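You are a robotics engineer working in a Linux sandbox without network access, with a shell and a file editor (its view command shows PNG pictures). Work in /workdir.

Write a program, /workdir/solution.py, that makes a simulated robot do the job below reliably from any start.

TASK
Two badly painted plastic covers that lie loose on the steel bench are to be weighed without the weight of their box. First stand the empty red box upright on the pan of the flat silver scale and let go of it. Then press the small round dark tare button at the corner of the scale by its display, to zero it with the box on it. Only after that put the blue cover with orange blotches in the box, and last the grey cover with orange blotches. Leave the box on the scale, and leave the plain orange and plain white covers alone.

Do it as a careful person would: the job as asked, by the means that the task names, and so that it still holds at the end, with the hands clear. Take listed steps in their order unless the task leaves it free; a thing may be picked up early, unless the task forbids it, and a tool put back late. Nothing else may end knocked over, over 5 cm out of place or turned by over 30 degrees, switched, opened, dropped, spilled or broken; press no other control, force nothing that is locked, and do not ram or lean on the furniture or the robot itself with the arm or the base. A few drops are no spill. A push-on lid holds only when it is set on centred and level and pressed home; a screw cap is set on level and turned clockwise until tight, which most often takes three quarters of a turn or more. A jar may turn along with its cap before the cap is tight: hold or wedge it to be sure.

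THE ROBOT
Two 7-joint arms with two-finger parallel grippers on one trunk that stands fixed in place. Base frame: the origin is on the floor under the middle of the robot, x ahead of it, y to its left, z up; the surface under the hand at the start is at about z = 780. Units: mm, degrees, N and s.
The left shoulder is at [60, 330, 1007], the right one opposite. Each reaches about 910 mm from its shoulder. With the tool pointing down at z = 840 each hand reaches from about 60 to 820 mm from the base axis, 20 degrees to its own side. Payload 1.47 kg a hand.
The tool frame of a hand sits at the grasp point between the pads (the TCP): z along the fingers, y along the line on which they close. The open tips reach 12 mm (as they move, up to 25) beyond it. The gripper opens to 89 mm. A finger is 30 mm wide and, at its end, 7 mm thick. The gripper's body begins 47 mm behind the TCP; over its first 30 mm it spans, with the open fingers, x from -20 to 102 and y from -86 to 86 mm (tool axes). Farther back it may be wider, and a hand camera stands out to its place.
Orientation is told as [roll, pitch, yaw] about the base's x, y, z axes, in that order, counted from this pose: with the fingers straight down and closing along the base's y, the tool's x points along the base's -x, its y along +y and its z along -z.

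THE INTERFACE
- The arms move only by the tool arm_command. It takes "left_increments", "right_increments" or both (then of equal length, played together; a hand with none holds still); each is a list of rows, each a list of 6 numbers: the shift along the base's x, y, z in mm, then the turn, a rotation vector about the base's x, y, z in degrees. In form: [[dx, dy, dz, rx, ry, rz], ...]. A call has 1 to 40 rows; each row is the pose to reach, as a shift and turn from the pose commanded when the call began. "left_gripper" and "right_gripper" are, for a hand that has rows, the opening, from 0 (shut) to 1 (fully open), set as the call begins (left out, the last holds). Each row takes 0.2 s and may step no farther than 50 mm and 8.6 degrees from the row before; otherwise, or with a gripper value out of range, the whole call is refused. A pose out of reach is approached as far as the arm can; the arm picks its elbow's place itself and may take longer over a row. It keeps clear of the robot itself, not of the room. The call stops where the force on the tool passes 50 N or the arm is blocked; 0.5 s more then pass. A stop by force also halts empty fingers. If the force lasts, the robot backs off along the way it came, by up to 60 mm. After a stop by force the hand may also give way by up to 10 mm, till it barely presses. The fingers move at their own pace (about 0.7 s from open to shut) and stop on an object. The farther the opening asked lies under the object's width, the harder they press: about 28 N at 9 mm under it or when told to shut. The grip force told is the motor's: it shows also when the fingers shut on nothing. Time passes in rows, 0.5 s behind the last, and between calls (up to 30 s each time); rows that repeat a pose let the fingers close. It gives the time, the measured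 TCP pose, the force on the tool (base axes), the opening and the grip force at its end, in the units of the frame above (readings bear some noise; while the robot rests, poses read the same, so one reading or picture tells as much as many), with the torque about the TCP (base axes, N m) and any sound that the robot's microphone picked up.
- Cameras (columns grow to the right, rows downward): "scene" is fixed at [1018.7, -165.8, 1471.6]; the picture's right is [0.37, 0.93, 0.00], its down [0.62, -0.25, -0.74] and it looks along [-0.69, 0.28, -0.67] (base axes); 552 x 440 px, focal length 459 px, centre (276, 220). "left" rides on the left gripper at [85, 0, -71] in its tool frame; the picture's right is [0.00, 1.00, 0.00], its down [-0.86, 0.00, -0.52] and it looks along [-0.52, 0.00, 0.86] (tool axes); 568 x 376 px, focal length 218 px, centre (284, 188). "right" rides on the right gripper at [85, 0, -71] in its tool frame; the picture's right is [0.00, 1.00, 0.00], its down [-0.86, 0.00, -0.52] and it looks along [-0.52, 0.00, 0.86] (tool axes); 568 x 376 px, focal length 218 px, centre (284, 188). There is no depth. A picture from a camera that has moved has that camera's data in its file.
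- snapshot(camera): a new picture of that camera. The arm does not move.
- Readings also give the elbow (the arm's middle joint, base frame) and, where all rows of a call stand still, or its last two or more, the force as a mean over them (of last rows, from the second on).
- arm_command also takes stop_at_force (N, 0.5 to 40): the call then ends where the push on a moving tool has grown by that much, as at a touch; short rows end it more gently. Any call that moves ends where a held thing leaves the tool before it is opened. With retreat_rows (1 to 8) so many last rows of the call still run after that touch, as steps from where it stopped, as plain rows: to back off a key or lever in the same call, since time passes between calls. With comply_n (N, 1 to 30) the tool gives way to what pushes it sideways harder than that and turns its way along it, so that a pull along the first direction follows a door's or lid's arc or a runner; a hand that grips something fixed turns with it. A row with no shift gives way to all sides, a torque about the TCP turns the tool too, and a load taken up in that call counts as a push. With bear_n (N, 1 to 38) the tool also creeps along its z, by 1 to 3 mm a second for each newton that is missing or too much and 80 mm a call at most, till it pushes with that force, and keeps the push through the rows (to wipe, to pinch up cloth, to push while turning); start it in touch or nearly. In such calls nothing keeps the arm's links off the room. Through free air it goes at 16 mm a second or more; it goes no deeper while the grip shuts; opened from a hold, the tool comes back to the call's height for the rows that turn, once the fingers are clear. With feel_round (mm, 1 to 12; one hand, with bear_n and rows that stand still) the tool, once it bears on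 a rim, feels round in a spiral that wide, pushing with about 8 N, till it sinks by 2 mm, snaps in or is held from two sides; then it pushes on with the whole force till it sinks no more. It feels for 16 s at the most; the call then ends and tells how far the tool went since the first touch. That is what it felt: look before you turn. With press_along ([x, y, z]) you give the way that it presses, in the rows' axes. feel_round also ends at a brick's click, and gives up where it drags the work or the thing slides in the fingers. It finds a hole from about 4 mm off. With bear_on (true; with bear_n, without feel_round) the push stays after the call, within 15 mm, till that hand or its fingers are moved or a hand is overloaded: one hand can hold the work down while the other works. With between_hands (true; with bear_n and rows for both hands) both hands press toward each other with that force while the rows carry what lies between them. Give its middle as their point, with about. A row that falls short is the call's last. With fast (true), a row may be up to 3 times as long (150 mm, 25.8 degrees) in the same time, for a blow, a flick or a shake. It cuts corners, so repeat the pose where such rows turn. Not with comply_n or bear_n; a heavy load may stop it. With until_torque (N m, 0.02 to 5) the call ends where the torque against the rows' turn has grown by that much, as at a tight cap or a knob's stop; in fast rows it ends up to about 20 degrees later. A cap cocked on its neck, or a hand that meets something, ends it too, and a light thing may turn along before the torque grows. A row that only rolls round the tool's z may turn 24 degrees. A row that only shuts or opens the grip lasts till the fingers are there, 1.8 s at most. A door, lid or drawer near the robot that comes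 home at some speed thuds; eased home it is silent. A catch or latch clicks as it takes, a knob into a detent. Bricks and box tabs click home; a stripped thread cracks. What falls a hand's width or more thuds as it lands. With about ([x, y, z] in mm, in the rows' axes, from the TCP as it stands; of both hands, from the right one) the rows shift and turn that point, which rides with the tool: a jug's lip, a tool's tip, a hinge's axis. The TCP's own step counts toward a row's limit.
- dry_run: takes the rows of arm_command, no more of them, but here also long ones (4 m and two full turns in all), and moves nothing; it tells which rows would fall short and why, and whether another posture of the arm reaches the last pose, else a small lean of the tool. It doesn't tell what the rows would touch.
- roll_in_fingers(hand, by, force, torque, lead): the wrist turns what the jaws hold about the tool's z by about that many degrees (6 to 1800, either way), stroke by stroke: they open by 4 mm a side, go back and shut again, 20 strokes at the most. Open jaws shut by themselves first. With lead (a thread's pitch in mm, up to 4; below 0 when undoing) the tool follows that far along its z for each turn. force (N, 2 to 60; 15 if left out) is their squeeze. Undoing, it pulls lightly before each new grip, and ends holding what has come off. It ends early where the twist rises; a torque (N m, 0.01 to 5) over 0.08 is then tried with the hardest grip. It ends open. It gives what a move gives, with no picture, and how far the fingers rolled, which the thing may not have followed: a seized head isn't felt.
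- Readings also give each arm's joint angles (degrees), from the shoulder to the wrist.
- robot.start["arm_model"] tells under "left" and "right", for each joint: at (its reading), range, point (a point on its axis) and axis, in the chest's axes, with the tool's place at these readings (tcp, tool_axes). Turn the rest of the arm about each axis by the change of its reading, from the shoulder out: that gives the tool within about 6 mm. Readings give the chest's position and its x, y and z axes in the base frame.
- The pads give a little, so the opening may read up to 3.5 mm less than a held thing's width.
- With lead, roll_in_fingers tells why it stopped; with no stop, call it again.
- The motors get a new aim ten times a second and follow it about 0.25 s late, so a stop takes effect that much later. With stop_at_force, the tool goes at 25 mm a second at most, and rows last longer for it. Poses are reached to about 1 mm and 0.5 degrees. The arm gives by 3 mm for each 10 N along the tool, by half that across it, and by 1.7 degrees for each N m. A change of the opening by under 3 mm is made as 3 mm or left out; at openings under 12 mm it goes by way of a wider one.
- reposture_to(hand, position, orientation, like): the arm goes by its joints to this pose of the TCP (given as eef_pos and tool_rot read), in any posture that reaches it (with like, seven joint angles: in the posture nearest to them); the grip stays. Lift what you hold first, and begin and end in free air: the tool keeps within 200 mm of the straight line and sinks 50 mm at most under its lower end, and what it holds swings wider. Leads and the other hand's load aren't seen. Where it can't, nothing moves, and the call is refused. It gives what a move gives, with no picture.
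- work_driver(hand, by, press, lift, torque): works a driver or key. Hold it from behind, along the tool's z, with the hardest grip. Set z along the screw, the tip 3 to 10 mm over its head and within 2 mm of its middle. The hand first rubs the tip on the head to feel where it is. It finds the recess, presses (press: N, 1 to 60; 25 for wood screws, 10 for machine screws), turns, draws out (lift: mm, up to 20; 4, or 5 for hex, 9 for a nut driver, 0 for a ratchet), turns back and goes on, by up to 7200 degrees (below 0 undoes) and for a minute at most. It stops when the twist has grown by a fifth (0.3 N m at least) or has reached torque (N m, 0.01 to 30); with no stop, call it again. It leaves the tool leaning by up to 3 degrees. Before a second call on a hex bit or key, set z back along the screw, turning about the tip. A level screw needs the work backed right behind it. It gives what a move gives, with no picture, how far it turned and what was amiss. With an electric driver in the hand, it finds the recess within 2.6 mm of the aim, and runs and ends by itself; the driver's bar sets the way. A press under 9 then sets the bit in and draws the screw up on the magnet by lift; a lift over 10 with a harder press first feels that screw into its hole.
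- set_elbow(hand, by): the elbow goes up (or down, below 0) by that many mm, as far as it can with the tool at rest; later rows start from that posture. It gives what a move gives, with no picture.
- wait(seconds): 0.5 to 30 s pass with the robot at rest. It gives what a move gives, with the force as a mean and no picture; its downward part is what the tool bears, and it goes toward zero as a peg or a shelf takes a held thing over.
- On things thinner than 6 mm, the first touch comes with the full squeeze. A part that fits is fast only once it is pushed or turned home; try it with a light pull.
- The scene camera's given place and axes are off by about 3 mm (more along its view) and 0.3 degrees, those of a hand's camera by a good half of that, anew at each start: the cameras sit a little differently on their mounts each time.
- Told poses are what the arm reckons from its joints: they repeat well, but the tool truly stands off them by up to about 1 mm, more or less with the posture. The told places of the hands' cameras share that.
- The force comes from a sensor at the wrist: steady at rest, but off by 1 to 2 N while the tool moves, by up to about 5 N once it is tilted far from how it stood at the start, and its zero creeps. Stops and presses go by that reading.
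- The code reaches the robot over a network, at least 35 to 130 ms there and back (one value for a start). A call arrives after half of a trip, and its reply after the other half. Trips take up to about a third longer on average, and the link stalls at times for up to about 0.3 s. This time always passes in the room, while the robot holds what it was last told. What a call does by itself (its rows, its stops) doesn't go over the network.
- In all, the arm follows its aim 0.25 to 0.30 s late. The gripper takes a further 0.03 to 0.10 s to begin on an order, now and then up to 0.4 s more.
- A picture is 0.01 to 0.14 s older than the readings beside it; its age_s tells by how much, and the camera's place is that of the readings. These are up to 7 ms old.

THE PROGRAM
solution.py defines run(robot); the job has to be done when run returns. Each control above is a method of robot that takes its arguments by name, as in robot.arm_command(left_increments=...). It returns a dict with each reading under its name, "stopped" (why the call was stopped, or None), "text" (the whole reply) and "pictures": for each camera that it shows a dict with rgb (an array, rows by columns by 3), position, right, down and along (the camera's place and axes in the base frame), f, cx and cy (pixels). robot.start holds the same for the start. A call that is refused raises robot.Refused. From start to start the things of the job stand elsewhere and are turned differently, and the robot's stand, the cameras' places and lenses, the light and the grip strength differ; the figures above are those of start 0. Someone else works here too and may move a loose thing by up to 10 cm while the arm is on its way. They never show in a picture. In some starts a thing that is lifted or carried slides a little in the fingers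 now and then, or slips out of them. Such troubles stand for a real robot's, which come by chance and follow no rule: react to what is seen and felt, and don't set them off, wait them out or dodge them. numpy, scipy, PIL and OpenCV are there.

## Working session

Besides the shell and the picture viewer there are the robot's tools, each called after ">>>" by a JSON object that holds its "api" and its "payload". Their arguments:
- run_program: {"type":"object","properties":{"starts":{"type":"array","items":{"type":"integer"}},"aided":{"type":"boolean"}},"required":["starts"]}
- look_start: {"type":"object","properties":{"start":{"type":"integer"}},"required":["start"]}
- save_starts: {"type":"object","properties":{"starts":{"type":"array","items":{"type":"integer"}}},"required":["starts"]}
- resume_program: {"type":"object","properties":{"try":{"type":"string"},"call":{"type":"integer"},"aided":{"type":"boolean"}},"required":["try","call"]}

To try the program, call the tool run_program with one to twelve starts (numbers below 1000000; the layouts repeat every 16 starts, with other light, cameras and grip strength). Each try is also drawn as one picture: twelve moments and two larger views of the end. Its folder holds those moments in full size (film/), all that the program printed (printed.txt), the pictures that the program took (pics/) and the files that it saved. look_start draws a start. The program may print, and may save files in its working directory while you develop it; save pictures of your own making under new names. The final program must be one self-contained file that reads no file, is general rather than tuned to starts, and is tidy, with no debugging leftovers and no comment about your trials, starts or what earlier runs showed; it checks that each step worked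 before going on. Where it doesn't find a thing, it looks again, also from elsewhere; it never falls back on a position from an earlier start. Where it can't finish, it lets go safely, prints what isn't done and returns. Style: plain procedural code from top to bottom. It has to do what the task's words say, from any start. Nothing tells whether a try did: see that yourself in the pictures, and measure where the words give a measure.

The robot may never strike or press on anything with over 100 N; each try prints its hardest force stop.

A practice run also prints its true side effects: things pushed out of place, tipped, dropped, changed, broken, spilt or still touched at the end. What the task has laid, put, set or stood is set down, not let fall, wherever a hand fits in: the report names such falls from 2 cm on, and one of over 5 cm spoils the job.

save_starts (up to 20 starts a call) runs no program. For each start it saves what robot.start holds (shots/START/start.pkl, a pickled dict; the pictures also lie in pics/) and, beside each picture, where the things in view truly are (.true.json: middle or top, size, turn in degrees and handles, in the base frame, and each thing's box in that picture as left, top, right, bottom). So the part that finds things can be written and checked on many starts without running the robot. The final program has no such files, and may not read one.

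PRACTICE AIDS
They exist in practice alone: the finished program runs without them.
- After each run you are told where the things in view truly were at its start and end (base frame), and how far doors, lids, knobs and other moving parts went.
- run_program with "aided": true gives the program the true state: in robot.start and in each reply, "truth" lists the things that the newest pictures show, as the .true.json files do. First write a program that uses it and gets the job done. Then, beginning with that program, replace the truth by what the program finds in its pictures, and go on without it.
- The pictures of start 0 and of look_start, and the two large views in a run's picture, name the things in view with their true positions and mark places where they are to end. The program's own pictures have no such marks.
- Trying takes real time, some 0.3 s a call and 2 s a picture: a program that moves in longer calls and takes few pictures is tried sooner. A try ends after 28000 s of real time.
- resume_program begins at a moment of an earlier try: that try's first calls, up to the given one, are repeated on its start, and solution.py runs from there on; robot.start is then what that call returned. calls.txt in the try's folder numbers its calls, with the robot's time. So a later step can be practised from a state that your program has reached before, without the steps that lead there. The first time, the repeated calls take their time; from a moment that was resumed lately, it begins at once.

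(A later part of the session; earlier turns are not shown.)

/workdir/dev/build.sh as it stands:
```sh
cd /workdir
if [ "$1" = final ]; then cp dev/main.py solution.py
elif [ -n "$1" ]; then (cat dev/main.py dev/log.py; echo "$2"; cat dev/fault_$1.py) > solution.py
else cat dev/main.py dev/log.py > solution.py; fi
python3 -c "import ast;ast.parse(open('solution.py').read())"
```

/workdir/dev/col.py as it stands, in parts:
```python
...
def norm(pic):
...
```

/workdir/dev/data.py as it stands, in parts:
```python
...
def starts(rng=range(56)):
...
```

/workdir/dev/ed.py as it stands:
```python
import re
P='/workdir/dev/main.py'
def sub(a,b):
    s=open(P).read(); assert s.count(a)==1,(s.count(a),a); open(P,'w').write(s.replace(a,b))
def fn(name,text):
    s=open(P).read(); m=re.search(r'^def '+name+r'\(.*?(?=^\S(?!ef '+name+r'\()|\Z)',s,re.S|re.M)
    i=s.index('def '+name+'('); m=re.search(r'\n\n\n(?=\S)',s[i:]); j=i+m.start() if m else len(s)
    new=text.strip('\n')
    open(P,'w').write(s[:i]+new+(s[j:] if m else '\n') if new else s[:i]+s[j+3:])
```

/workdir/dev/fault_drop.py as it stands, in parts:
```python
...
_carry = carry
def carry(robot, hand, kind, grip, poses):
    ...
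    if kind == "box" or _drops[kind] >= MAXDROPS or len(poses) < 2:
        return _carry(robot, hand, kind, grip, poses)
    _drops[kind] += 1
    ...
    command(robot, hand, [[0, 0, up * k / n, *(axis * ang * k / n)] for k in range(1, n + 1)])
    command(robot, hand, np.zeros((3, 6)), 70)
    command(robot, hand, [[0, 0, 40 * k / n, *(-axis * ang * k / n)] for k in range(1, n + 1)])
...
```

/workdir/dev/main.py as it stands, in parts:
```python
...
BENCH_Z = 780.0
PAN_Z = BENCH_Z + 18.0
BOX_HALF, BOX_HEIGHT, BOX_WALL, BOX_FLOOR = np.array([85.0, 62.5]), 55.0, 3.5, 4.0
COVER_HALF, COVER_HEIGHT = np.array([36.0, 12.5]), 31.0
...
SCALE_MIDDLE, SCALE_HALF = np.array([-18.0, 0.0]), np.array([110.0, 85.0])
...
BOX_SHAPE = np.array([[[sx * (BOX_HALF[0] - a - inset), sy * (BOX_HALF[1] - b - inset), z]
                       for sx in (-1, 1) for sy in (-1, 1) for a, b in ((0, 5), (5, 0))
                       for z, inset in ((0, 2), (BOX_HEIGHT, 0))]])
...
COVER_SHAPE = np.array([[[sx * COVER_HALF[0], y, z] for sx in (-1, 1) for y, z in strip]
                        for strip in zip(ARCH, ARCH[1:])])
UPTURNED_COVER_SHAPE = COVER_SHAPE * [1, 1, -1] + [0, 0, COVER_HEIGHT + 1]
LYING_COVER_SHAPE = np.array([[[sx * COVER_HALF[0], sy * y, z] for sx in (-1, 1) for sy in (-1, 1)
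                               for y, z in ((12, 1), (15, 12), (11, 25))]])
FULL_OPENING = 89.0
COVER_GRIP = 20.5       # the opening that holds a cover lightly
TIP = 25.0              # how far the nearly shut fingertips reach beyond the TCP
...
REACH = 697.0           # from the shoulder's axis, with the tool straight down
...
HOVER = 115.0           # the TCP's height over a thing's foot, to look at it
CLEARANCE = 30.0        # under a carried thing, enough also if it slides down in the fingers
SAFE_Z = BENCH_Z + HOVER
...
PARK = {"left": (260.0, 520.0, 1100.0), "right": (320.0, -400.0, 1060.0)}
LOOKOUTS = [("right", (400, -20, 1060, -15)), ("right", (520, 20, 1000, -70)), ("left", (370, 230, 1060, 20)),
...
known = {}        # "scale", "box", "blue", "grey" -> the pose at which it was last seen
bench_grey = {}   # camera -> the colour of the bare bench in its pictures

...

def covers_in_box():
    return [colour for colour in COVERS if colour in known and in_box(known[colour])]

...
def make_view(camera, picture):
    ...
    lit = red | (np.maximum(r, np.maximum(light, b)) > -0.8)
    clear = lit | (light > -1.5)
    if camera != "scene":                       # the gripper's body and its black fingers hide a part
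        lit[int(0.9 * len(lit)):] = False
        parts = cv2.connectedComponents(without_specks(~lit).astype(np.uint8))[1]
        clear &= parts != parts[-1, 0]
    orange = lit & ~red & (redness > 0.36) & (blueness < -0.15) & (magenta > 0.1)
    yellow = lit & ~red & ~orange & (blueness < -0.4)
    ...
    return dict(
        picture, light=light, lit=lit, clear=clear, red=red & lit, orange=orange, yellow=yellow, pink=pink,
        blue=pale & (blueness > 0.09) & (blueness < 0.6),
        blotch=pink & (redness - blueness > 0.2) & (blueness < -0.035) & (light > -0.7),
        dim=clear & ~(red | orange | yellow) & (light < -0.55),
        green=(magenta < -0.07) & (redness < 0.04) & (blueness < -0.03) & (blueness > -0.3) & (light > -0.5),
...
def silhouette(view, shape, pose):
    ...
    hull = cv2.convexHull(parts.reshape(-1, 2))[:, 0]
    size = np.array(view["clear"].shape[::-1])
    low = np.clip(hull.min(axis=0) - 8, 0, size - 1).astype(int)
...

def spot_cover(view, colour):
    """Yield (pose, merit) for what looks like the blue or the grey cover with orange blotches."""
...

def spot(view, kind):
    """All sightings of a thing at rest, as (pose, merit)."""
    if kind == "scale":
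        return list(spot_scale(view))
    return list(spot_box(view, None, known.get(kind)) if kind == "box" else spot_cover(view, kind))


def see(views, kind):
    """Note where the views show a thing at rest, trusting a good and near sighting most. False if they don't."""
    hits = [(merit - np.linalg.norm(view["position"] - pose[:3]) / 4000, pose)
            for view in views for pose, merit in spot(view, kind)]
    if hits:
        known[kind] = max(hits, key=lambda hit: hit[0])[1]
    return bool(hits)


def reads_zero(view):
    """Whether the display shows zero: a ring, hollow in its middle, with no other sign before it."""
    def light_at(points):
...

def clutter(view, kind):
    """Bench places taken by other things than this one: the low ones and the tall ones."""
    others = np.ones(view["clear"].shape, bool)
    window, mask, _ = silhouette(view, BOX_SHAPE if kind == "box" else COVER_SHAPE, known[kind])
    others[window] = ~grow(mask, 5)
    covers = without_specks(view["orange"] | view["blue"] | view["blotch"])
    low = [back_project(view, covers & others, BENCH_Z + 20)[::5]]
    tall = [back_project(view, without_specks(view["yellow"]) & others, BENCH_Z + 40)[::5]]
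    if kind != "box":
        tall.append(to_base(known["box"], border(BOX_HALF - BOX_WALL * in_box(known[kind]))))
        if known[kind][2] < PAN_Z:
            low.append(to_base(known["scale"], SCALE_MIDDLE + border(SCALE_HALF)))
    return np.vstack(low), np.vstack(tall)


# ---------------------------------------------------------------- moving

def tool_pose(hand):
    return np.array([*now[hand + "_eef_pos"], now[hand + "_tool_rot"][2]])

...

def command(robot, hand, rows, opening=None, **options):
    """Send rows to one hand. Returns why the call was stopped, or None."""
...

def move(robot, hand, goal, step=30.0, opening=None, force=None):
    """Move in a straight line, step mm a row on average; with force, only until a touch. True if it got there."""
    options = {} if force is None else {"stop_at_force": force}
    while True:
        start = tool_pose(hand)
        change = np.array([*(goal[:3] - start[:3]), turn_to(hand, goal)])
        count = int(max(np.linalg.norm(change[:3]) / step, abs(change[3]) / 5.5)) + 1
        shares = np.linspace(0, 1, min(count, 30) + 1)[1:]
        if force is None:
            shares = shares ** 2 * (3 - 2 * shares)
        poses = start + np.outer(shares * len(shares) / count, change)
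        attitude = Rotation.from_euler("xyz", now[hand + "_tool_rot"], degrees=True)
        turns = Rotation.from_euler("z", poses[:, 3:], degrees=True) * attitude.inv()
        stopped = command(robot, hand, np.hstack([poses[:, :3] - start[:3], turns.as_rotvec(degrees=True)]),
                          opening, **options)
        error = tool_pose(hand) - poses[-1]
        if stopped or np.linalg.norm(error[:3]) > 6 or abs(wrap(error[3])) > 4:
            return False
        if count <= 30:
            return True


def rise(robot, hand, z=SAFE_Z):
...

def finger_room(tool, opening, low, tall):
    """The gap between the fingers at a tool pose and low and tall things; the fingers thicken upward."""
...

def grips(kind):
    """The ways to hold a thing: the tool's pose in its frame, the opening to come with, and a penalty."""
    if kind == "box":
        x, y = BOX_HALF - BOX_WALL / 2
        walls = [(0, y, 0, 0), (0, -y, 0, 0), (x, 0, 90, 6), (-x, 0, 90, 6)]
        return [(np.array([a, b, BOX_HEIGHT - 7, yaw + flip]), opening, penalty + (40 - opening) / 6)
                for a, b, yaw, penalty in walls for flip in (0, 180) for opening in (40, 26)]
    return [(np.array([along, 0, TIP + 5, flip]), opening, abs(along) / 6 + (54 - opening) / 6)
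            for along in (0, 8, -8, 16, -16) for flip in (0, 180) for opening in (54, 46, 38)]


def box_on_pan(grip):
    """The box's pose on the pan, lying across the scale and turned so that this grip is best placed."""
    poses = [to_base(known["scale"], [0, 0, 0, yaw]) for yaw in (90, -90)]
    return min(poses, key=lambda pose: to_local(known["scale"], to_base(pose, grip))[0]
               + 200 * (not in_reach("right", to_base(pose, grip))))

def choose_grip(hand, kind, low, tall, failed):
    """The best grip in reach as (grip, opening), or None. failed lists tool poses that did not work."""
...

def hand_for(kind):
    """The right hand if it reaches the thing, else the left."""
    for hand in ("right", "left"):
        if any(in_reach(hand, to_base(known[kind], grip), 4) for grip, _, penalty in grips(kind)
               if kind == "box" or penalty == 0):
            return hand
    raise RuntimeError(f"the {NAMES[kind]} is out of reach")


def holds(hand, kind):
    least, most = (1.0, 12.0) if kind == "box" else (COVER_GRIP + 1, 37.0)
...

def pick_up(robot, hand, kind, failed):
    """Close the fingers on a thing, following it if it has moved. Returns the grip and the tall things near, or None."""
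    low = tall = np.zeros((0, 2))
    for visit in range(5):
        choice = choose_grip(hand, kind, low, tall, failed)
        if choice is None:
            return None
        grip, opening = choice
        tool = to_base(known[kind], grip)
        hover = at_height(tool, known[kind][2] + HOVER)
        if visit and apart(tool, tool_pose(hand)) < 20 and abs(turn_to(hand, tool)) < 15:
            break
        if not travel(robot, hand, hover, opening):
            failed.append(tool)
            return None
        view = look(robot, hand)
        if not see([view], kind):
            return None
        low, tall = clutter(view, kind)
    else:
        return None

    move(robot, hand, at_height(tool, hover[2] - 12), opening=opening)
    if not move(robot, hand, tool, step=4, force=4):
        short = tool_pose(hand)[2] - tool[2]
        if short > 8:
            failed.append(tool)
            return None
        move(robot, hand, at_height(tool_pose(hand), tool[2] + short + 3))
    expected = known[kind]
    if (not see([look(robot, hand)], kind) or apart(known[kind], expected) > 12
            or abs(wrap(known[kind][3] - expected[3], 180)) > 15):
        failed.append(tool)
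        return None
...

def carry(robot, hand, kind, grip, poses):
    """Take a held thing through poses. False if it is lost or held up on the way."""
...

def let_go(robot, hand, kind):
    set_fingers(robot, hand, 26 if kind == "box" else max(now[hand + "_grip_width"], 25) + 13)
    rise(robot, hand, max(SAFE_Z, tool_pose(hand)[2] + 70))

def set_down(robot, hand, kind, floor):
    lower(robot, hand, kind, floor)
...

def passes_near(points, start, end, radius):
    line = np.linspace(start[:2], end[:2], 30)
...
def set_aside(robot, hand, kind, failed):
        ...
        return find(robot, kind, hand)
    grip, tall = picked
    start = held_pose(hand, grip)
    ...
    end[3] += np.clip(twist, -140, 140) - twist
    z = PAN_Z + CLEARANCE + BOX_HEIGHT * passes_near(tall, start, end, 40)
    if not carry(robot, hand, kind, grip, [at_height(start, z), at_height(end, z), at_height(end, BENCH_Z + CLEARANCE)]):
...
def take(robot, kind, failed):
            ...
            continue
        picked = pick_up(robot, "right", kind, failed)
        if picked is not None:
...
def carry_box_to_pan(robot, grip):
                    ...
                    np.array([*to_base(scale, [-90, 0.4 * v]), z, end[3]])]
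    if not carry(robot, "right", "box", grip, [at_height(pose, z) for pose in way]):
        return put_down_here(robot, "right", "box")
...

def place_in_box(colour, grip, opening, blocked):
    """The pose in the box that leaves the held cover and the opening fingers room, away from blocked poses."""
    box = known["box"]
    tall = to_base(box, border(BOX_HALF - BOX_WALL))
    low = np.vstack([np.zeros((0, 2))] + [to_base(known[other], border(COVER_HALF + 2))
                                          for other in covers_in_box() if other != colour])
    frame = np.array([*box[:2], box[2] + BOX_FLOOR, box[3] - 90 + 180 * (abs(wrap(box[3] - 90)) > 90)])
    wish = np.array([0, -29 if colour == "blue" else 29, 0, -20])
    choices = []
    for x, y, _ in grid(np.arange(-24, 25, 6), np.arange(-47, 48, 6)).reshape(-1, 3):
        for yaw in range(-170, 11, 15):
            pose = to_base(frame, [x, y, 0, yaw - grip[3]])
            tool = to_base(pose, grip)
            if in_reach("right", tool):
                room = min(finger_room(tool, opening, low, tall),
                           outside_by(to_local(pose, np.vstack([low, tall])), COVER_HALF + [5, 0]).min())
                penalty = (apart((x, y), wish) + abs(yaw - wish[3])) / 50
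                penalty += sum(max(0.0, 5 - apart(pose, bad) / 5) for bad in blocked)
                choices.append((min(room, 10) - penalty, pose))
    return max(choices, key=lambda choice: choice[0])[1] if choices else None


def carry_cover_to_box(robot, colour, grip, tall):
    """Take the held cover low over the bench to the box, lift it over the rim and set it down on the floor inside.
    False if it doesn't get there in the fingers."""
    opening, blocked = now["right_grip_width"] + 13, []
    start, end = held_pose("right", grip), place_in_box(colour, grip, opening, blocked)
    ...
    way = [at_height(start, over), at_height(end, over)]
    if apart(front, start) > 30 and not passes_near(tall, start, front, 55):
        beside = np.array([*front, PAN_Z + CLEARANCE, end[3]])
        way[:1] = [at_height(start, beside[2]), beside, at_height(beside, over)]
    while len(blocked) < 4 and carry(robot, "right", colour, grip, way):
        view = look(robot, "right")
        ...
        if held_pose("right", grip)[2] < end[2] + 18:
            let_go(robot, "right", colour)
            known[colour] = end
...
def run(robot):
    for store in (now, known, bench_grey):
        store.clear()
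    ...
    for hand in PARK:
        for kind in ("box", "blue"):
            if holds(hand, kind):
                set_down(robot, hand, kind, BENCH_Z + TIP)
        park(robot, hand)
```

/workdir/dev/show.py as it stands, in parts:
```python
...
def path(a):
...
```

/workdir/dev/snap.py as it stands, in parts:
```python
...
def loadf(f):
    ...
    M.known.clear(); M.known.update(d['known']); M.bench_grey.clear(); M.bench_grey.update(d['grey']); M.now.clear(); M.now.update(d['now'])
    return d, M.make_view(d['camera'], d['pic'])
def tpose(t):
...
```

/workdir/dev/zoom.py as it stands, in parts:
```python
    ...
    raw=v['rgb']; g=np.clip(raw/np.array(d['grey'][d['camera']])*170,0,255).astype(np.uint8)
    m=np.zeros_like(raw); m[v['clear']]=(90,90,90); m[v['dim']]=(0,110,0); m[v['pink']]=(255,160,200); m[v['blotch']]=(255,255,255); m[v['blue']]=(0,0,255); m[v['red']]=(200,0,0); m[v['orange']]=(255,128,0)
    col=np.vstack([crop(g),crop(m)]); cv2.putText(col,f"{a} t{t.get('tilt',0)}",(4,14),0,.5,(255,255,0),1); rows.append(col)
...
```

View /workdir/view/s.png

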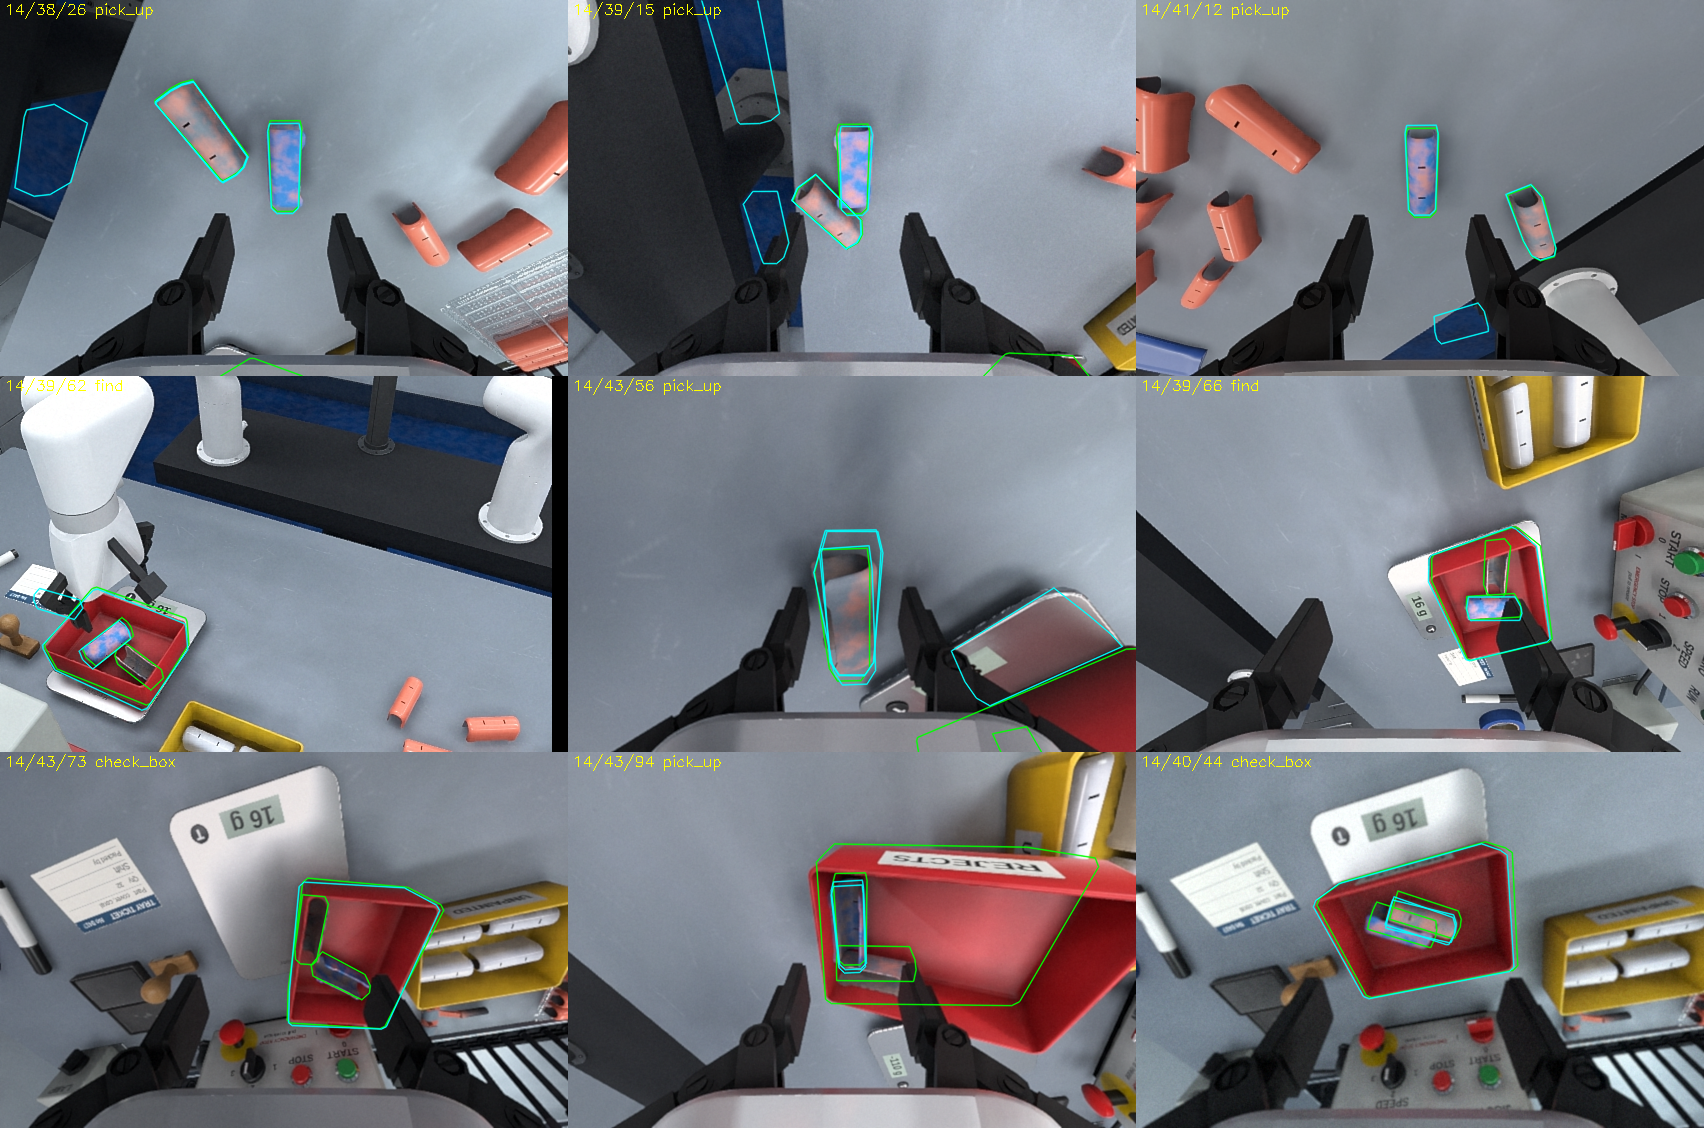

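```bash
cd /workdir && python3 dev/lg.py 14 39 155 162 | cut -c1-120; python3 dev/lg.py 14 43 342 350| cut -c1-120;  python3 dev/lg.py 14 43 376 390| cut -c1-120; python3 dev/lg.py 14 43 395 412| cut -c1-120; python3 dev/lg.py 14 38 283 300 | cut -c1-200; python3 - <<'E'
import pickle,glob
d=pickle.load(open(glob.glob('/workdir/runs/014_start38/snap_012*')[0],'rb'))
print([t for t in d['truth'] if t['name']=='scrapped cover'])
E
```

```text
155 R 19 [590 35 809 -28] w 54.0 gf 0.0 Fz -0.1 F4
look30 155 see blue [589 35 780 -28] err 3.0 -0.1 tilt 90 z [780 805]
157 R 4 [590 35 810 -28] w 30.5 gf 21.7 Fz 0.2
157 < pick_up [[0 0 30 0] 'arr(1225 2)']
159 R 3 [590 34 858 -28] w 30.5 gf 21.3 Fz -0.2
160 R 4 [615 -32 858 -19] w 19.9 gf 0.0 Fz -0.1  !!stopped in row 4 (right hand): the held thing left the tool; the comm
162 R 5 [638 -89 912 -19] w 19.9 gf 0.1 Fz 0.0
162 FAULT drop blue [637 -88 883 -20] -17
343 R 4 [388 -152 810 129] w 35.0 gf 28.0 Fz 0.7
343 < pick_up [[0 0 30 0] 'arr(96 2)']
345 R 3 [389 -153 859 129] w 35.0 gf 27.8 Fz -0.3
348 R 30 [412 -147 858 -157] w 20.1 gf 0.2 Fz -0.3  !!stopped in row 15 (right hand): the held thing left the tool; the 
376 R 19 [390 -117 810 -172] w 53.6 gf 0.0 Fz -0.2 F4
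look65 376 see grey [385 -118 780 10] err 3.2 0.5 tilt 90 z [780 805]
378 R 4 [390 -117 810 -172] w 30.8 gf 25.6 Fz -0.2
378 < pick_up [[0 0 30 180] 'arr(96 2)']
380 R 3 [390 -118 859 -172] w 30.8 gf 25.8 Fz -0.3
385 R 25 [450 -114 857 -35] w 30.8 gf 25.5 Fz -0.3
387 R 4 [450 -114 914 -35] w 30.8 gf 25.7 Fz -0.4
389 R 9 [574 -105 912 -35] w 20.5 gf 0.1 Fz -0.2  !!stopped in row 7 (right hand): the held thing left the tool; the com
389 > put_down_here right grey
390 R 3 [574 -105 966 -35] w 20.5 gf 0.1 Fz -0.2
395 R 9 [543 -102 916 -82] w 54.0 gf 0.0 Fz 0.0
look68 395 see grey [540 -101 802 97] err 2.9 0.0 tilt 180 z [802 833]
396 R 1 [539 -102 906 -83] w 54.0 gf 0.1 Fz -0.2
400 R 19 [541 -101 831 -83] w 54.0 gf 0.0 Fz -0.1 F4
look69 400 see grey NOT SEEN
400 CHEAT grey [540 -104 802 -83]
407 R 4 [541 -101 831 -83] w 27.7 gf 17.0 Fz -0.3
407 < pick_up [[0 0 29 180] 'arr(1334 2)']
409 R 5 [541 -101 912 -83] w 27.7 gf 16.2 Fz -1.6
411 R 9 [596 -105 912 -35] w 27.7 gf 16.5 Fz -1.3
look70 411 see box NOT SEEN
411 see blue NOT SEEN
283 R 4 [471 150 810 -58] w 24.5 gf 17.4 Fz 0.0
283 < pick_up [[0 0 30 180] 'arr(1172 2)']
285 R 3 [471 150 858 -58] w 24.5 gf 17.5 Fz -0.5
287 R 6 [538 70 858 -45] w 24.5 gf 17.3 Fz -0.2
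287 FAULT drop grey [539 70 828 -224] -31
288 R 4 [539 69 868 -45] w 24.5 gf 17.4 Fz 0.0  !!right hand out of reach approached as far as the arm can: row 3 (row 3: the arm is stretched; short by 1.0 mm and 3.0 degrees)
290 R 3 [539 70 868 -45] w 70.0 gf 0.1 Fz -0.1
291 R 4 [538 69 908 -45] w 70.0 gf 0.1 Fz -0.3
293 R 4 [538 70 908 -45] w 19.9 gf 0.1 Fz 0.0
293 > put_down_here right grey
[{'name': 'scrapped cover', 'centre': [483.0, 279.0, 795.0], 'size': [72.0, 25.0, 31.0], 'yaw': 36.0, 'tilt': 0, 'foot_top_z': [780.0, 811.0]}, {'name': 'scrapped cover', 'centre': [361.0, 228.0, 795.0], 'size': [72.0, 25.0, 31.0], 'yaw': 165.0, 'tilt': 0, 'foot_top_z': [780.0, 811.0]}]
```

```bash
cd /workdir && python3 dev/lg.py 13 34 70 100 | cut -c1-200; python3 - <<'E'
import sys; sys.path.insert(0,'dev')
from ed import *
sub('''        dim=clear & ~(red | orange | yellow) & (light < -0.55),''','''        dim=clear & ~(red | orange | yellow) & (light < -0.55) & (blueness < 0.6),''')
sub('''    clear = lit | (light > -1.5)
''','''    shaded = ~(red | (light > -0.55)) & (light > -1.5)
''')
sub('''        clear &= parts != parts[-1, 0]
''','''        shaded &= parts != parts[-1, 0]
''')
sub('lit=lit, clear=clear, ','lit=lit, ')
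sub('dim=clear & ~(red | orange | yellow) & (light < -0.55) & (blueness < 0.6),','dim=shaded & ~(orange | yellow) & (blueness < 0.6),')
sub('size = np.array(view["clear"].shape[::-1])','size = np.array(view["lit"].shape[::-1])')
fn('spot_cover','''def spot_cover(view, colour, upturned):
    """Yield (pose, merit) for what looks like the blue or the grey cover with orange blotches.

    An upturned one shows its dim inside between two painted edges."""
    paint = view["blue" if colour == "blue" else "blotch"]
    other = (view["red"] | view["orange"] | view["yellow"] | view["blue"] | view["blotch"]) & ~paint
    dim = view["dim"] & upturned
    evidence = np.select([paint, other, dim, view["pink"], view["lit"]], [1.0, -1.0, 0.6, 0.3, -0.4])
    seeds = paint & grow(without_specks(dim), 4) if upturned else without_specks(paint)
    for _, middle in blobs(view, grow(seeds, 3), BENCH_Z + COVER_HEIGHT / 2, 20, 170):
        if upturned and apart(known[colour], middle) > 250:
            continue
        shape = UPTURNED_COVER_SHAPE if upturned else COVER_SHAPE
        pose = fit_pose(colour, support(view, shape, evidence), middle, None, known.get(colour))
        on_its_side, value = climb(support(view, LYING_COVER_SHAPE, evidence), pose, 4.0)
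        if value > 1.05 * support(view, shape, evidence)(pose):
            pose, shape = on_its_side, LYING_COVER_SHAPE
        window, mask, area = silhouette(view, shape, pose)
        inner, around = mask & (view["lit"] | dim)[window], grow(mask, 6) & ~grow(mask, 2)
        if np.count_nonzero(inner) < 0.55 * area:
            continue
        painted, pink, orange, hollow, fill = (
            pixels[window][inner].mean() for pixels in (paint, view["pink"], view["orange"], dim, evidence > 0))
        spill = (paint | view["pink"] | view["orange"] | view["yellow"] | ~view["lit"] & upturned)[window][around].mean()
        if not in_box(pose):
            spill += 0.7 * view["red"][window][around].mean()       # the label on the box's wall looks pink
            spill += 0.2 * (level_under(colour, pose) == PAN_Z)     # and so does its mirror image in the scale
        plausible = hollow > 0.3 and painted > 0.03 if upturned else min(painted, pink) > 0.15
        if plausible and fill - spill > 0.45 and orange < 0.12:
            yield pose, (fill - spill) * min(1.0, np.count_nonzero(inner) / area)
''')
fn('spot','''def spot(view, kind):
    """All sightings of a thing at rest, as (pose, merit)."""
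    if kind == "scale":
        return list(spot_scale(view))
    if kind == "box":
        return list(spot_box(view, None, known.get(kind)))
    return [*spot_cover(view, kind, False), *(spot_cover(view, kind, True) if kind in fallen else [])]
''')
fn('see','''def see(views, kind):
    """Note where the views show a thing at rest. False if they don't.

    A sighting counts for more if it is good, from close by, and near where the thing was."""
    hits = [(merit - np.linalg.norm(view["position"] - pose[:3]) / 4000
             - min(apart(pose, known.get(kind, pose)), 90) / 600, pose)
            for view in views for pose, merit in spot(view, kind)]
    if hits:
        known[kind] = max(hits, key=lambda hit: hit[0])[1]
    return bool(hits)
''')
sub('''bench_grey = {} ''','''fallen = set()    # the things that have slipped out of the fingers, and may lie any way up
bench_grey = {} ''')
sub('for store in (now, known, bench_grey):','for store in (now, known, fallen, bench_grey):')
fn('clutter','''def clutter(view, kind):
    """Points on top of the other things round this one."""
    def tops(places, z):
        return np.column_stack([places, np.full(len(places), z)])

    others = np.ones(view["lit"].shape, bool)
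    window, mask, _ = silhouette(view, BOX_SHAPE if kind == "box" else COVER_SHAPE, known[kind])
    others[window] = ~grow(mask, 5)
    foot = known[kind][2]
    covers = others & without_specks(view["orange"] | view["blue"] | view["blotch"])
    bins = others & without_specks(view["yellow"])
    points = [tops(back_project(view, covers, foot + 20)[::5], foot + COVER_HEIGHT),
              tops(back_project(view, bins, BENCH_Z + 40)[::5], BENCH_Z + BOX_HEIGHT)]
    if kind != "box":
        points.append(box_rim())
        if foot < PAN_Z:
            points.append(to_base(known["scale"], tops(SCALE_MIDDLE + border(SCALE_HALF), 0)))
    return np.vstack(points)
''')
fn('border','''def border(half, z=0.0):
    """Points along the sides of a rectangle about the origin, at a height."""
    square = grid(np.linspace(-1, 1, 25), np.linspace(-1, 1, 25), 1.0)
    return square[np.abs(square[..., :2]).max(axis=-1) == 1] * [*half, z]
''')
sub('''to_base(known["scale"], tops(SCALE_MIDDLE + border(SCALE_HALF), 0))''','''to_base(known["scale"], border(SCALE_HALF) + [*SCALE_MIDDLE, 0])''')
sub('''def covers_in_box():''','''def box_rim():
    return to_base(known["box"], border(BOX_HALF - BOX_WALL / 2, BOX_HEIGHT))


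def covers_in_box():''')
fn('move','''def move(robot, hand, goal, step=30.0, opening=None, force=None):
    """Move in a straight line, step mm a row on average; with force, only until a touch. True if it got there."""
    options = {} if force is None else {"stop_at_force": force}
    while True:
        start, attitude = tool_pose(hand), np.array(now[hand + "_tool_rot"])
        change = np.array([*(goal[:3] - start[:3]), turn_to(hand, goal)])
        count = int(max(np.linalg.norm(change[:3]) / step, np.linalg.norm([*attitude[:2], change[3]]) / 5.5)) + 1
        shares = np.linspace(0, 1, min(count, 30) + 1)[1:]
        if force is None:
            shares = shares ** 2 * (3 - 2 * shares)
        poses = start + np.outer(shares * len(shares) / count, change)
        attitudes = np.column_stack([np.outer(1 - shares, attitude[:2]), poses[:, 3]])
        turns = (Rotation.from_euler("xyz", attitudes, degrees=True)
                 * Rotation.from_euler("xyz", attitude, degrees=True).inv())
        stopped = command(robot, hand, np.hstack([poses[:, :3] - start[:3], turns.as_rotvec(degrees=True)]),
                          opening, **options)
        error = tool_pose(hand) - poses[-1]
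        if stopped or np.linalg.norm(error[:3]) > 6 or abs(wrap(error[3])) > 4:
            return False
        if count <= 30:
            return True
''')
fn('finger_room','''def finger_room(tool, opening, obstacles):
    """The gap between the fingers at a tool pose and points on top of things. The fingers thicken upward."""
    points = to_local(tool, obstacles)
    spread = opening / 2 + 11 + 0.6 * np.maximum(points[:, 2], 0)
    return outside_by(points, np.column_stack([np.full(len(points), 15.0), spread])).min(initial=99.0)
''')
fn('grips','''def grips(kind):
    """The ways to hold a thing: the tool's pose in its frame, the opening to come with, and a penalty.

    The box is held by a wall. A cover is held by its sides, or by its ends, which are flat any way up."""
    if kind == "box":
        x, y = BOX_HALF - BOX_WALL / 2
        walls = [(0, y, 0, 0), (0, -y, 0, 0), (x, 0, 90, 6), (-x, 0, 90, 6)]
        return [(np.array([a, b, BOX_HEIGHT - 7, yaw + flip]), opening, penalty + (40 - opening) / 6)
                for a, b, yaw, penalty in walls for flip in (0, 180) for opening in (40, 26)]
    by_sides = [(np.array([along, 0, TIP + 5, flip]), opening, abs(along) / 6 + (54 - opening) / 6)
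                for along in (0, 8, -8, 16, -16) for flip in (0, 180) for opening in (54, 46, 38)]
    by_ends = [(np.array([0, across, TIP + 5, flip]), FULL_OPENING, abs(across) / 3 + (-3 if kind in fallen else 5))
               for across in (0, 6, -6) for flip in (90, -90)]
    return by_sides + by_ends
''')
fn('choose_grip','''def choose_grip(hand, kind, obstacles, failed):
    """The best grip in reach as (grip, opening), or None. failed lists tool poses that did not work."""
    choices = []
    for grip, opening, penalty in grips(kind):
        tool = to_base(known[kind], grip)
        if not in_reach(hand, tool) or kind in covers_in_box() and finger_room(tool, opening, box_rim()) < 0:
            continue
        penalty += abs(turn_to(hand, tool)) / 120 + max(0.0, abs(wrist(hand, tool)) - 125) / 5
        penalty += sum(max(0.0, 5 - apart(tool, bad) / 5) for bad in failed if abs(wrap(tool[3] - bad[3])) < 20)
        if kind == "box" and hand == "right":
            end = to_base(box_on_pan(grip), grip)
            penalty += abs(turn_to(hand, end) - turn_to(hand, tool)) / 40 + 20 * (not in_reach(hand, end))
            penalty += abs(wrist(hand, end) - 70) / 100
        choices.append((min(finger_room(tool, opening, obstacles), 8.0) - penalty, grip, opening))
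    return max(choices, key=lambda choice: choice[0])[1:] if choices else None
''')
fn('hand_for','''def hand_for(kind):
    """The right hand if it reaches the thing, else the left."""
    for hand in ("right", "left"):
        if any(in_reach(hand, to_base(known[kind], grip), 4) for grip, _, penalty in grips(kind)
               if kind == "box" or penalty <= 0):
            return hand
    raise RuntimeError(f"the {NAMES[kind]} is out of reach")
''')
fn('holds','''def holds(hand):
    return now[hand + "_grip_width"] > 1 and now[hand + "_grip_force"] > 6


def has_moved(robot, hand, kind):
    """Whether a thing no longer lies between the lowered fingers as it was seen from above."""
    expected = known[kind]
    if not see([look(robot, hand)], kind):
        return kind == "box"        # a cover may be too dark to make out under the hand
    along, across, _, turn = to_local(expected, known[kind])
    return abs(along) > (12 if kind == "box" else 20) or abs(across) > 11 or abs(wrap(turn, 180)) > 15
''')
fn('pick_up','''def pick_up(robot, hand, kind, failed):
    """Close the fingers on a thing, following it if it has moved. Returns the grip and the clutter near, or None."""
    obstacles = np.zeros((0, 3))
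    for visit in range(5):
        choice = choose_grip(hand, kind, obstacles, failed)
        if choice is None:
            return None
        grip, opening = choice
        tool, foot = to_base(known[kind], grip), known[kind][2]
        if visit and apart(tool, tool_pose(hand)) < 20 and abs(turn_to(hand, tool)) < 15:
            break
        if not travel(robot, hand, at_height(tool, foot + HOVER), opening):
            failed.append(tool)
            return None
        view = look(robot, hand)
        if not see([view], kind):
            return None
        obstacles = clutter(view, kind)
    else:
        return None

    move(robot, hand, at_height(tool, foot + HOVER - 12), opening=opening)
    if not move(robot, hand, tool, step=4, force=4) and tool_pose(hand)[2] < tool[2] + 8:
        move(robot, hand, tool_pose(hand) + [0, 0, 3, 0])
    if tool_pose(hand)[2] < tool[2] + 12 and not has_moved(robot, hand, kind):
        width = BOX_WALL if kind == "box" else 2 * COVER_HALF[0 if grip[3] % 180 else 1]
        set_fingers(robot, hand, max(0.0, width - SQUEEZE))
        if holds(hand) and now[hand + "_grip_width"] < width + 12:
            return np.array([*grip[:2], tool_pose(hand)[2] - foot, grip[3]]), obstacles
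        set_fingers(robot, hand, opening)
    failed.append(tool)
    return None
''')
sub('''COVER_GRIP = 20.5       # the opening that holds a cover lightly''','''SQUEEZE = 4.5           # how far under a thing's width the fingers are sent''')
s=open(P).read()
s=s.replace('holds(hand, kind)','holds(hand)')
s=s.replace('def carry(robot, hand, kind, grip, poses)','def carry(robot, hand, grip, poses)').replace('carry(robot, hand, kind, grip,','carry(robot, hand, grip,').replace('carry(robot, "right", "box", grip,','carry(robot, "right", grip,').replace('carry(robot, "right", colour, grip,','carry(robot, "right", grip,')
for f in ('lower','set_down'):
    s=s.replace(f+'(robot, hand, kind, ',f+'(robot, hand, ').replace(f+'(robot, "right", "box", ',f+'(robot, "right", ').replace(f+'(robot, "right", colour, ',f+'(robot, "right", ')
s=s.replace('let_go(robot, hand, kind)','let_go(robot, hand)').replace('let_go(robot, "right", colour)','let_go(robot, "right")')
open(P,'w').write(s)
sub('''26 if kind == "box" else max(now[hand + "_grip_width"], 25) + 13)''','''release_opening(hand))''')
sub('''def let_go(''','''def release_opening(hand):
    return np.clip(now[hand + "_grip_width"] + 13, 26, FULL_OPENING)


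def let_go(''')
sub('''        for kind in ("box", "blue"):
            if holds(hand):
                set_down(robot, hand, BENCH_Z + TIP)
''','''        if holds(hand):
            set_down(robot, hand, BENCH_Z + TIP)
''')
sub('''    if holds(hand):
        set_down(robot, hand, BENCH_Z + TIP)
    rise(''','''    fallen.add(kind)
    if holds(hand):
        set_down(robot, hand, BENCH_Z + TIP)
    rise(''')
fn('passes_near','''def passes_tall_things(obstacles, start, end, radius):
    """Whether the straight way leads by something that stands higher than a thing is carried over the bench."""
    tall = obstacles[obstacles[:, 2] > PAN_Z + CLEARANCE, :2]
    return np.linalg.norm(tall[:, None] - np.linspace(start[:2], end[:2], 30), axis=-1).min(initial=999.0) < radius
''')
sub('grip, tall = picked','grip, obstacles = picked')
sub('passes_near(tall, start, end, 40)','passes_tall_things(obstacles, start, end, 40)')
sub('passes_near(tall, start, front, 55)','passes_tall_things(obstacles, start, front, 55)')
sub('def carry_cover_to_box(robot, colour, grip, tall):','def carry_cover_to_box(robot, colour, grip, obstacles):')
sub('opening, blocked = now["right_grip_width"] + 13, []','opening, blocked = release_opening("right"), []')
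fn('place_in_box','''def place_in_box(colour, grip, opening, blocked):
    """The pose in the box that leaves the held cover and the opening fingers room, away from blocked poses."""
    box = known["box"]
    obstacles = np.vstack([box_rim(), *(to_base(known[other], border(COVER_HALF + 2, COVER_HEIGHT))
                                        for other in covers_in_box() if other != colour)])
    frame = np.array([*box[:2], box[2] + BOX_FLOOR, box[3] - 90 + 180 * (abs(wrap(box[3] - 90)) > 90)])
    wish = turned([0, -29 if colour == "blue" else 29], grip[3] % 180)
    choices = []
    for x, y, _ in grid(np.arange(-36, 37, 6), np.arange(-47, 48, 6)).reshape(-1, 3):
        for yaw in range(-170, 11, 15):
            pose = to_base(frame, [x, y, 0, yaw - grip[3]])
            tool = to_base(pose, grip)
            if in_reach("right", tool):
                room = min(finger_room(tool, opening, obstacles),
                           outside_by(to_local(pose, obstacles), COVER_HALF + [5, 0]).min())
                penalty = (apart((x, y), wish) + abs(yaw + 20)) / 50
                penalty += sum(max(0.0, 5 - apart(pose, bad) / 5) for bad in blocked)
                choices.append((min(room, 10) - penalty, pose))
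    return max(choices, key=lambda choice: choice[0])[1] if choices else None
''')
E
sed -i "s/m\[v\['clear'\]\]=/m[v['lit']]=/" dev/zoom.py
python3 - <<'E'
s=open('/workdir/dev/snap.py').read()
s=s.replace("    return d, M.make_view","    M.fallen.clear(); M.fallen.update(k for k in M.COVERS if k in M.known)\n    return d, M.make_view")
open('/workdir/dev/snap.py','w').write(s)
s=open('/workdir/dev/fault_drop.py').read()
s=s.replace("def carry(robot, hand, kind, grip, poses):","def carry(robot, hand, grip, poses):\n    L = _sys._getframe(1).f_locals; kind = L.get('colour', L.get('kind', 'box'))").replace("_carry(robot, hand, kind, ","_carry(robot, hand, ").replace("COVER_GRIP","20.5")
s=s.replace("    _carry(robot, hand, grip, poses[:i])\n","    if not _carry(robot, hand, grip, poses[:i]): return False\n").replace("    _carry(robot, hand, grip, [p])\n","    if not _carry(robot, hand, grip, [p]): return False\n").replace("np.zeros((3, 6)), 70)","np.zeros((3, 6)), min(89, now[hand + '_grip_width'] + 45))")
open('/workdir/dev/fault_drop.py','w').write(s)
E
grep -n '"clear"\|COVER_GRIP\|tall\b' dev/main.py; time python3 dev/miss.py -v 13 14 | grep -v "14/43/\([89].\|1..\) "
```

```text
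71 R 3 [577 -144 894 -24] w 0.0 gf 17.0 Fz -0.2
74 R 1 [577 -144 896 -24] w 0.0 gf 17.4 Fz 0.0
look12 74 see scale [680 -89 798 0] err 2.5 0.0
74 < reads_zero True
74 < tare True
74 > check_box
78 R 14 [320 -400 1060 -59] w 0.0 gf 17.2 Fz 0.0
83 L 25 [635 -51 970 6] w 88.8 gf 0.0 Fz 0.3  !!left hand out of reach approached as far as the arm can: row 22 (row 22: the arm is stretched; short by 13.0 mm and 1.0 degrees)
84 L 2 [635 -51 970 6] w 88.8 gf 0.0 Fz 0.0  !!left hand out of reach approached as far as the arm can: row 1 (row 1: the arm is stretched; short by 21.0 mm and 2.0 degrees)
85 L 2 [634 -51 975 6] w 88.8 gf 0.0 Fz 0.1  !!left hand out of reach approached as far as the arm can: row 1 (row 1: the arm is stretched; short by 7.0 mm and 0.0 degrees)
look13 85 see box [678 -88 798 -90] err 0.4 -1.0
85 see scale [676 -90 798 0] err 2.5 0.0
85 < check_box []
85 > set_aside left blue [[499 165 828 212]]
85 > free_place left blue
88 L 10 [400 61 1061 20] w 88.8 gf 0.1 Fz 0.1
look14 88 < free_place [490 65 780]
88 > pick_up left blue [[499 165 828 212]]
91 L 13 [658 140 895 88] w 54.0 gf 0.1 Fz 0.1
look15 91 see blue [665 144 780 90] err 3.6 0.5
92 L 1 [664 143 882 90] w 54.0 gf 0.0 Fz 0.0
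97 L 19 [666 143 811 91] w 54.0 gf 0.1 Fz 0.2 F4
look16 97 see blue [665 143 780 90] err 4.5 0.0
99 L 4 [666 143 811 91] w 24.4 gf 20.7 Fz 0.1
99 < pick_up [[0 0 31 0] 'arr(4707 2)']
703:    tall = obstacles[obstacles[:, 2] > PAN_Z + CLEARANCE, :2]
704:    return np.linalg.norm(tall[:, None] - np.linspace(start[:2], end[:2], 30), axis=-1).min(initial=999.0) < radius
false 16
   13/36/10 pick_up right grey [ 599. -158.  798.   92.] 0.42
   14/38/42 find right blue [ 728. -201.  798.  142.] 0.41
   14/39/62 find scene blue [ 635. -349.  780.   94.] 0.46
   14/43/51 pick_up right grey [ 495. -105.  780.  112.] 0.34
   14/43/62 find scene grey [812. 218. 780. 159.] 0.36
   14/43/76 check_box right grey [ 840. -107.  780.   77.] 0.49
both 0
miss 35
   14/38/16 pick_up 1 0 253 bench
   14/38/18 find 1 0 248 bench
   14/38/21 pick_up 1 0 258 bench
   14/39/10 pick_up 1 0 260 bench
   14/39/52 pick_up 1 180 134 box
   14/39/60 pick_up 1 180 111 box
   14/39/66 find 1 180 310 box
   14/39/68 find 1 180 309 box
   14/41/47 pick_up 1 144 132 box
   14/43/33 pick_up 0 144 109 box
   14/43/73 check_box 0 180 295 box
   14/43/73 check_box 1 180 249 box
upright close 38 along [ 2.5  6.8 14.9] across [1.2 2.6 3.2] yaw [1.  2.  3.5] merit [0.55 0.58 0.78]
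upright far 98 along [ 2.   3.8 11.9] across [1.4 3.  9.1] yaw [ 0.5  3.1 10. ] merit [0.42 0.67 0.75]
tumbled close 31 along [ 3.8 15.  36.5] across [1.7 4.2 5.4] yaw [1.  4.  9.5] merit [0.39 0.43 0.68]
tumbled far 183 along [ 3.   5.5 18.3] across [ 2.1  4.6 16.1] yaw [ 1.  4. 29.] merit [0.34 0.62 0.81]
  off 13/29/18 check_box 1 grey 45 229 [ 2. -9.] -29 0.72
  off 14/39/12 find 1 grey 0 300 [-0.  6.] 10 0.58
  off 14/39/53 find 1 grey 180 236 [-3. -7.] -10 0.7
  off 14/39/55 find 1 grey 180 253 [ 2. -9.] -2 0.78
  off 14/39/63 check_box 1 grey 180 247 [ 2. -9.] -2 0.77
  off 14/39/64 find 1 grey 180 247 [ 3. -8.] -8 0.78
  off 14/40/32 check_box 0 blue 180 248 [5. 8.] 0 0.85
  off 14/40/35 find 0 blue 180 276 [-14.  -1.] 0 0.65
  off 14/40/40 find 0 grey 105 286 [ -7. -16.] 8 0.62
  off 14/40/44 check_box 0 grey 105 249 [-17. -12.] 4 0.62
  off 14/40/44 check_box 1 grey 11 237 [2. 9.] 4 0.62
  off 14/40/45 find 0 grey 105 249 [-17. -13.] 1 0.62
  off 14/40/45 find 1 grey 11 237 [3. 9.] 1 0.62
  off 14/41/22 pick_up 0 blue 90 137 [-36.   2.] -4 0.39
  off 14/42/38 find 1 grey 90 268 [12.  2.] -2 0.77
  off 14/42/41 pick_up 1 grey 90 125 [35. -5.] -10 0.39
  off 14/43/64 pick_up 1 grey 90 192 [ 1. -7.] 12 0.75
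  off 14/43/69 pick_up 1 grey 180 123 [21.  0.] -1 0.5
  off 14/43/74 find 1 grey 180 249 [5. 7.] 5 0.34
real	0m58.431s
user	1m54.474s
sys	0m0.926s
```

```bash
cd /workdir && python3 - <<'E'
import sys; sys.path.insert(0,'dev')
from ed import *
fn('find','''def lookout_over(hand, place, z, turn):
    """A tool pose a little short of a place, within the hand's reach, turned that much from the arm's direction."""
    heading, distance = bearing(hand, place), min(apart(place, shoulder(hand)) - 20, REACH - 50)
    return np.array([*(shoulder(hand) + turned([distance, 0], heading)), z, heading + turn])


def find(robot, kind, hand="right"):
    """Note where a thing is: look from here, then from above its last place, then from all over the bench."""
    rise(robot, hand)
    if see([look(robot, hand), look(robot, "scene")], kind):
        return
    lookouts = list(LOOKOUTS)
    if kind in known:
        distances = {side: apart(known[kind], shoulder(side)) for side in PARK}
        side = "right" if distances["right"] < max(REACH - 30, distances["left"]) else "left"
        lookouts[:0] = [(side, lookout_over(side, known[kind], SAFE_Z + 80, turn)) for turn in (-45, -150)]
    for side, pose in lookouts:
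        travel(robot, side, np.array(pose, float), FULL_OPENING)
        if see([look(robot, side), look(robot, "scene")], kind):
            return
    raise RuntimeError(f"the {NAMES[kind]} is nowhere to be seen")
''')
fn('check_box','''def check_box(robot):
    """Look into the box from above, note its pose, and return the covers that lie in it."""
    expected = covers_in_box()
    for _ in range(3):
        place = known["box"]
        travel(robot, "right", lookout_over("right", place, PAN_Z + 165, -35), FULL_OPENING)
        view = look(robot, "right")
        if see([view], "box") and apart(known["box"], place) < 40:
            break
        find(robot, "box")
    else:
        raise RuntimeError("the red box can't be made out")
    see([view], "scale")
    for colour in expected:
        if not see([view], colour):
            find(robot, colour)
    return covers_in_box()
''')
E
cat > dev/ev_log.sh <<'E'
# ev_log.sh run starts... : one-line digest of events
r=$1; shift
for s in "$@"; do echo "== $s"; python3 /workdir/dev/lg.py $r $s 0 2000 | grep -E "FAULT|CHEAT|NOT SEEN|< pick_up|> set_aside|< tare False|< lower False|!!(stopped|right|left)|err (1[0-9]|[2-9][0-9]|[0-9]{3})\.|> put_down" | sed -e 's/look[0-9]* //g; s/ z \[.*//; s/ .arr.*//; s/the commanded pose.*//; s/< pick_up \[\[/grip [/; s/> put_down_here right/lost/; s/stopped in row [0-9]* (right hand): //; s/ \[\[.*//' | cut -c1-110 | paste -sd'|'; done
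E
sh dev/build.sh drop 'MAXDROPS=3; CHEAT=False'
```

```text
(no output)
```

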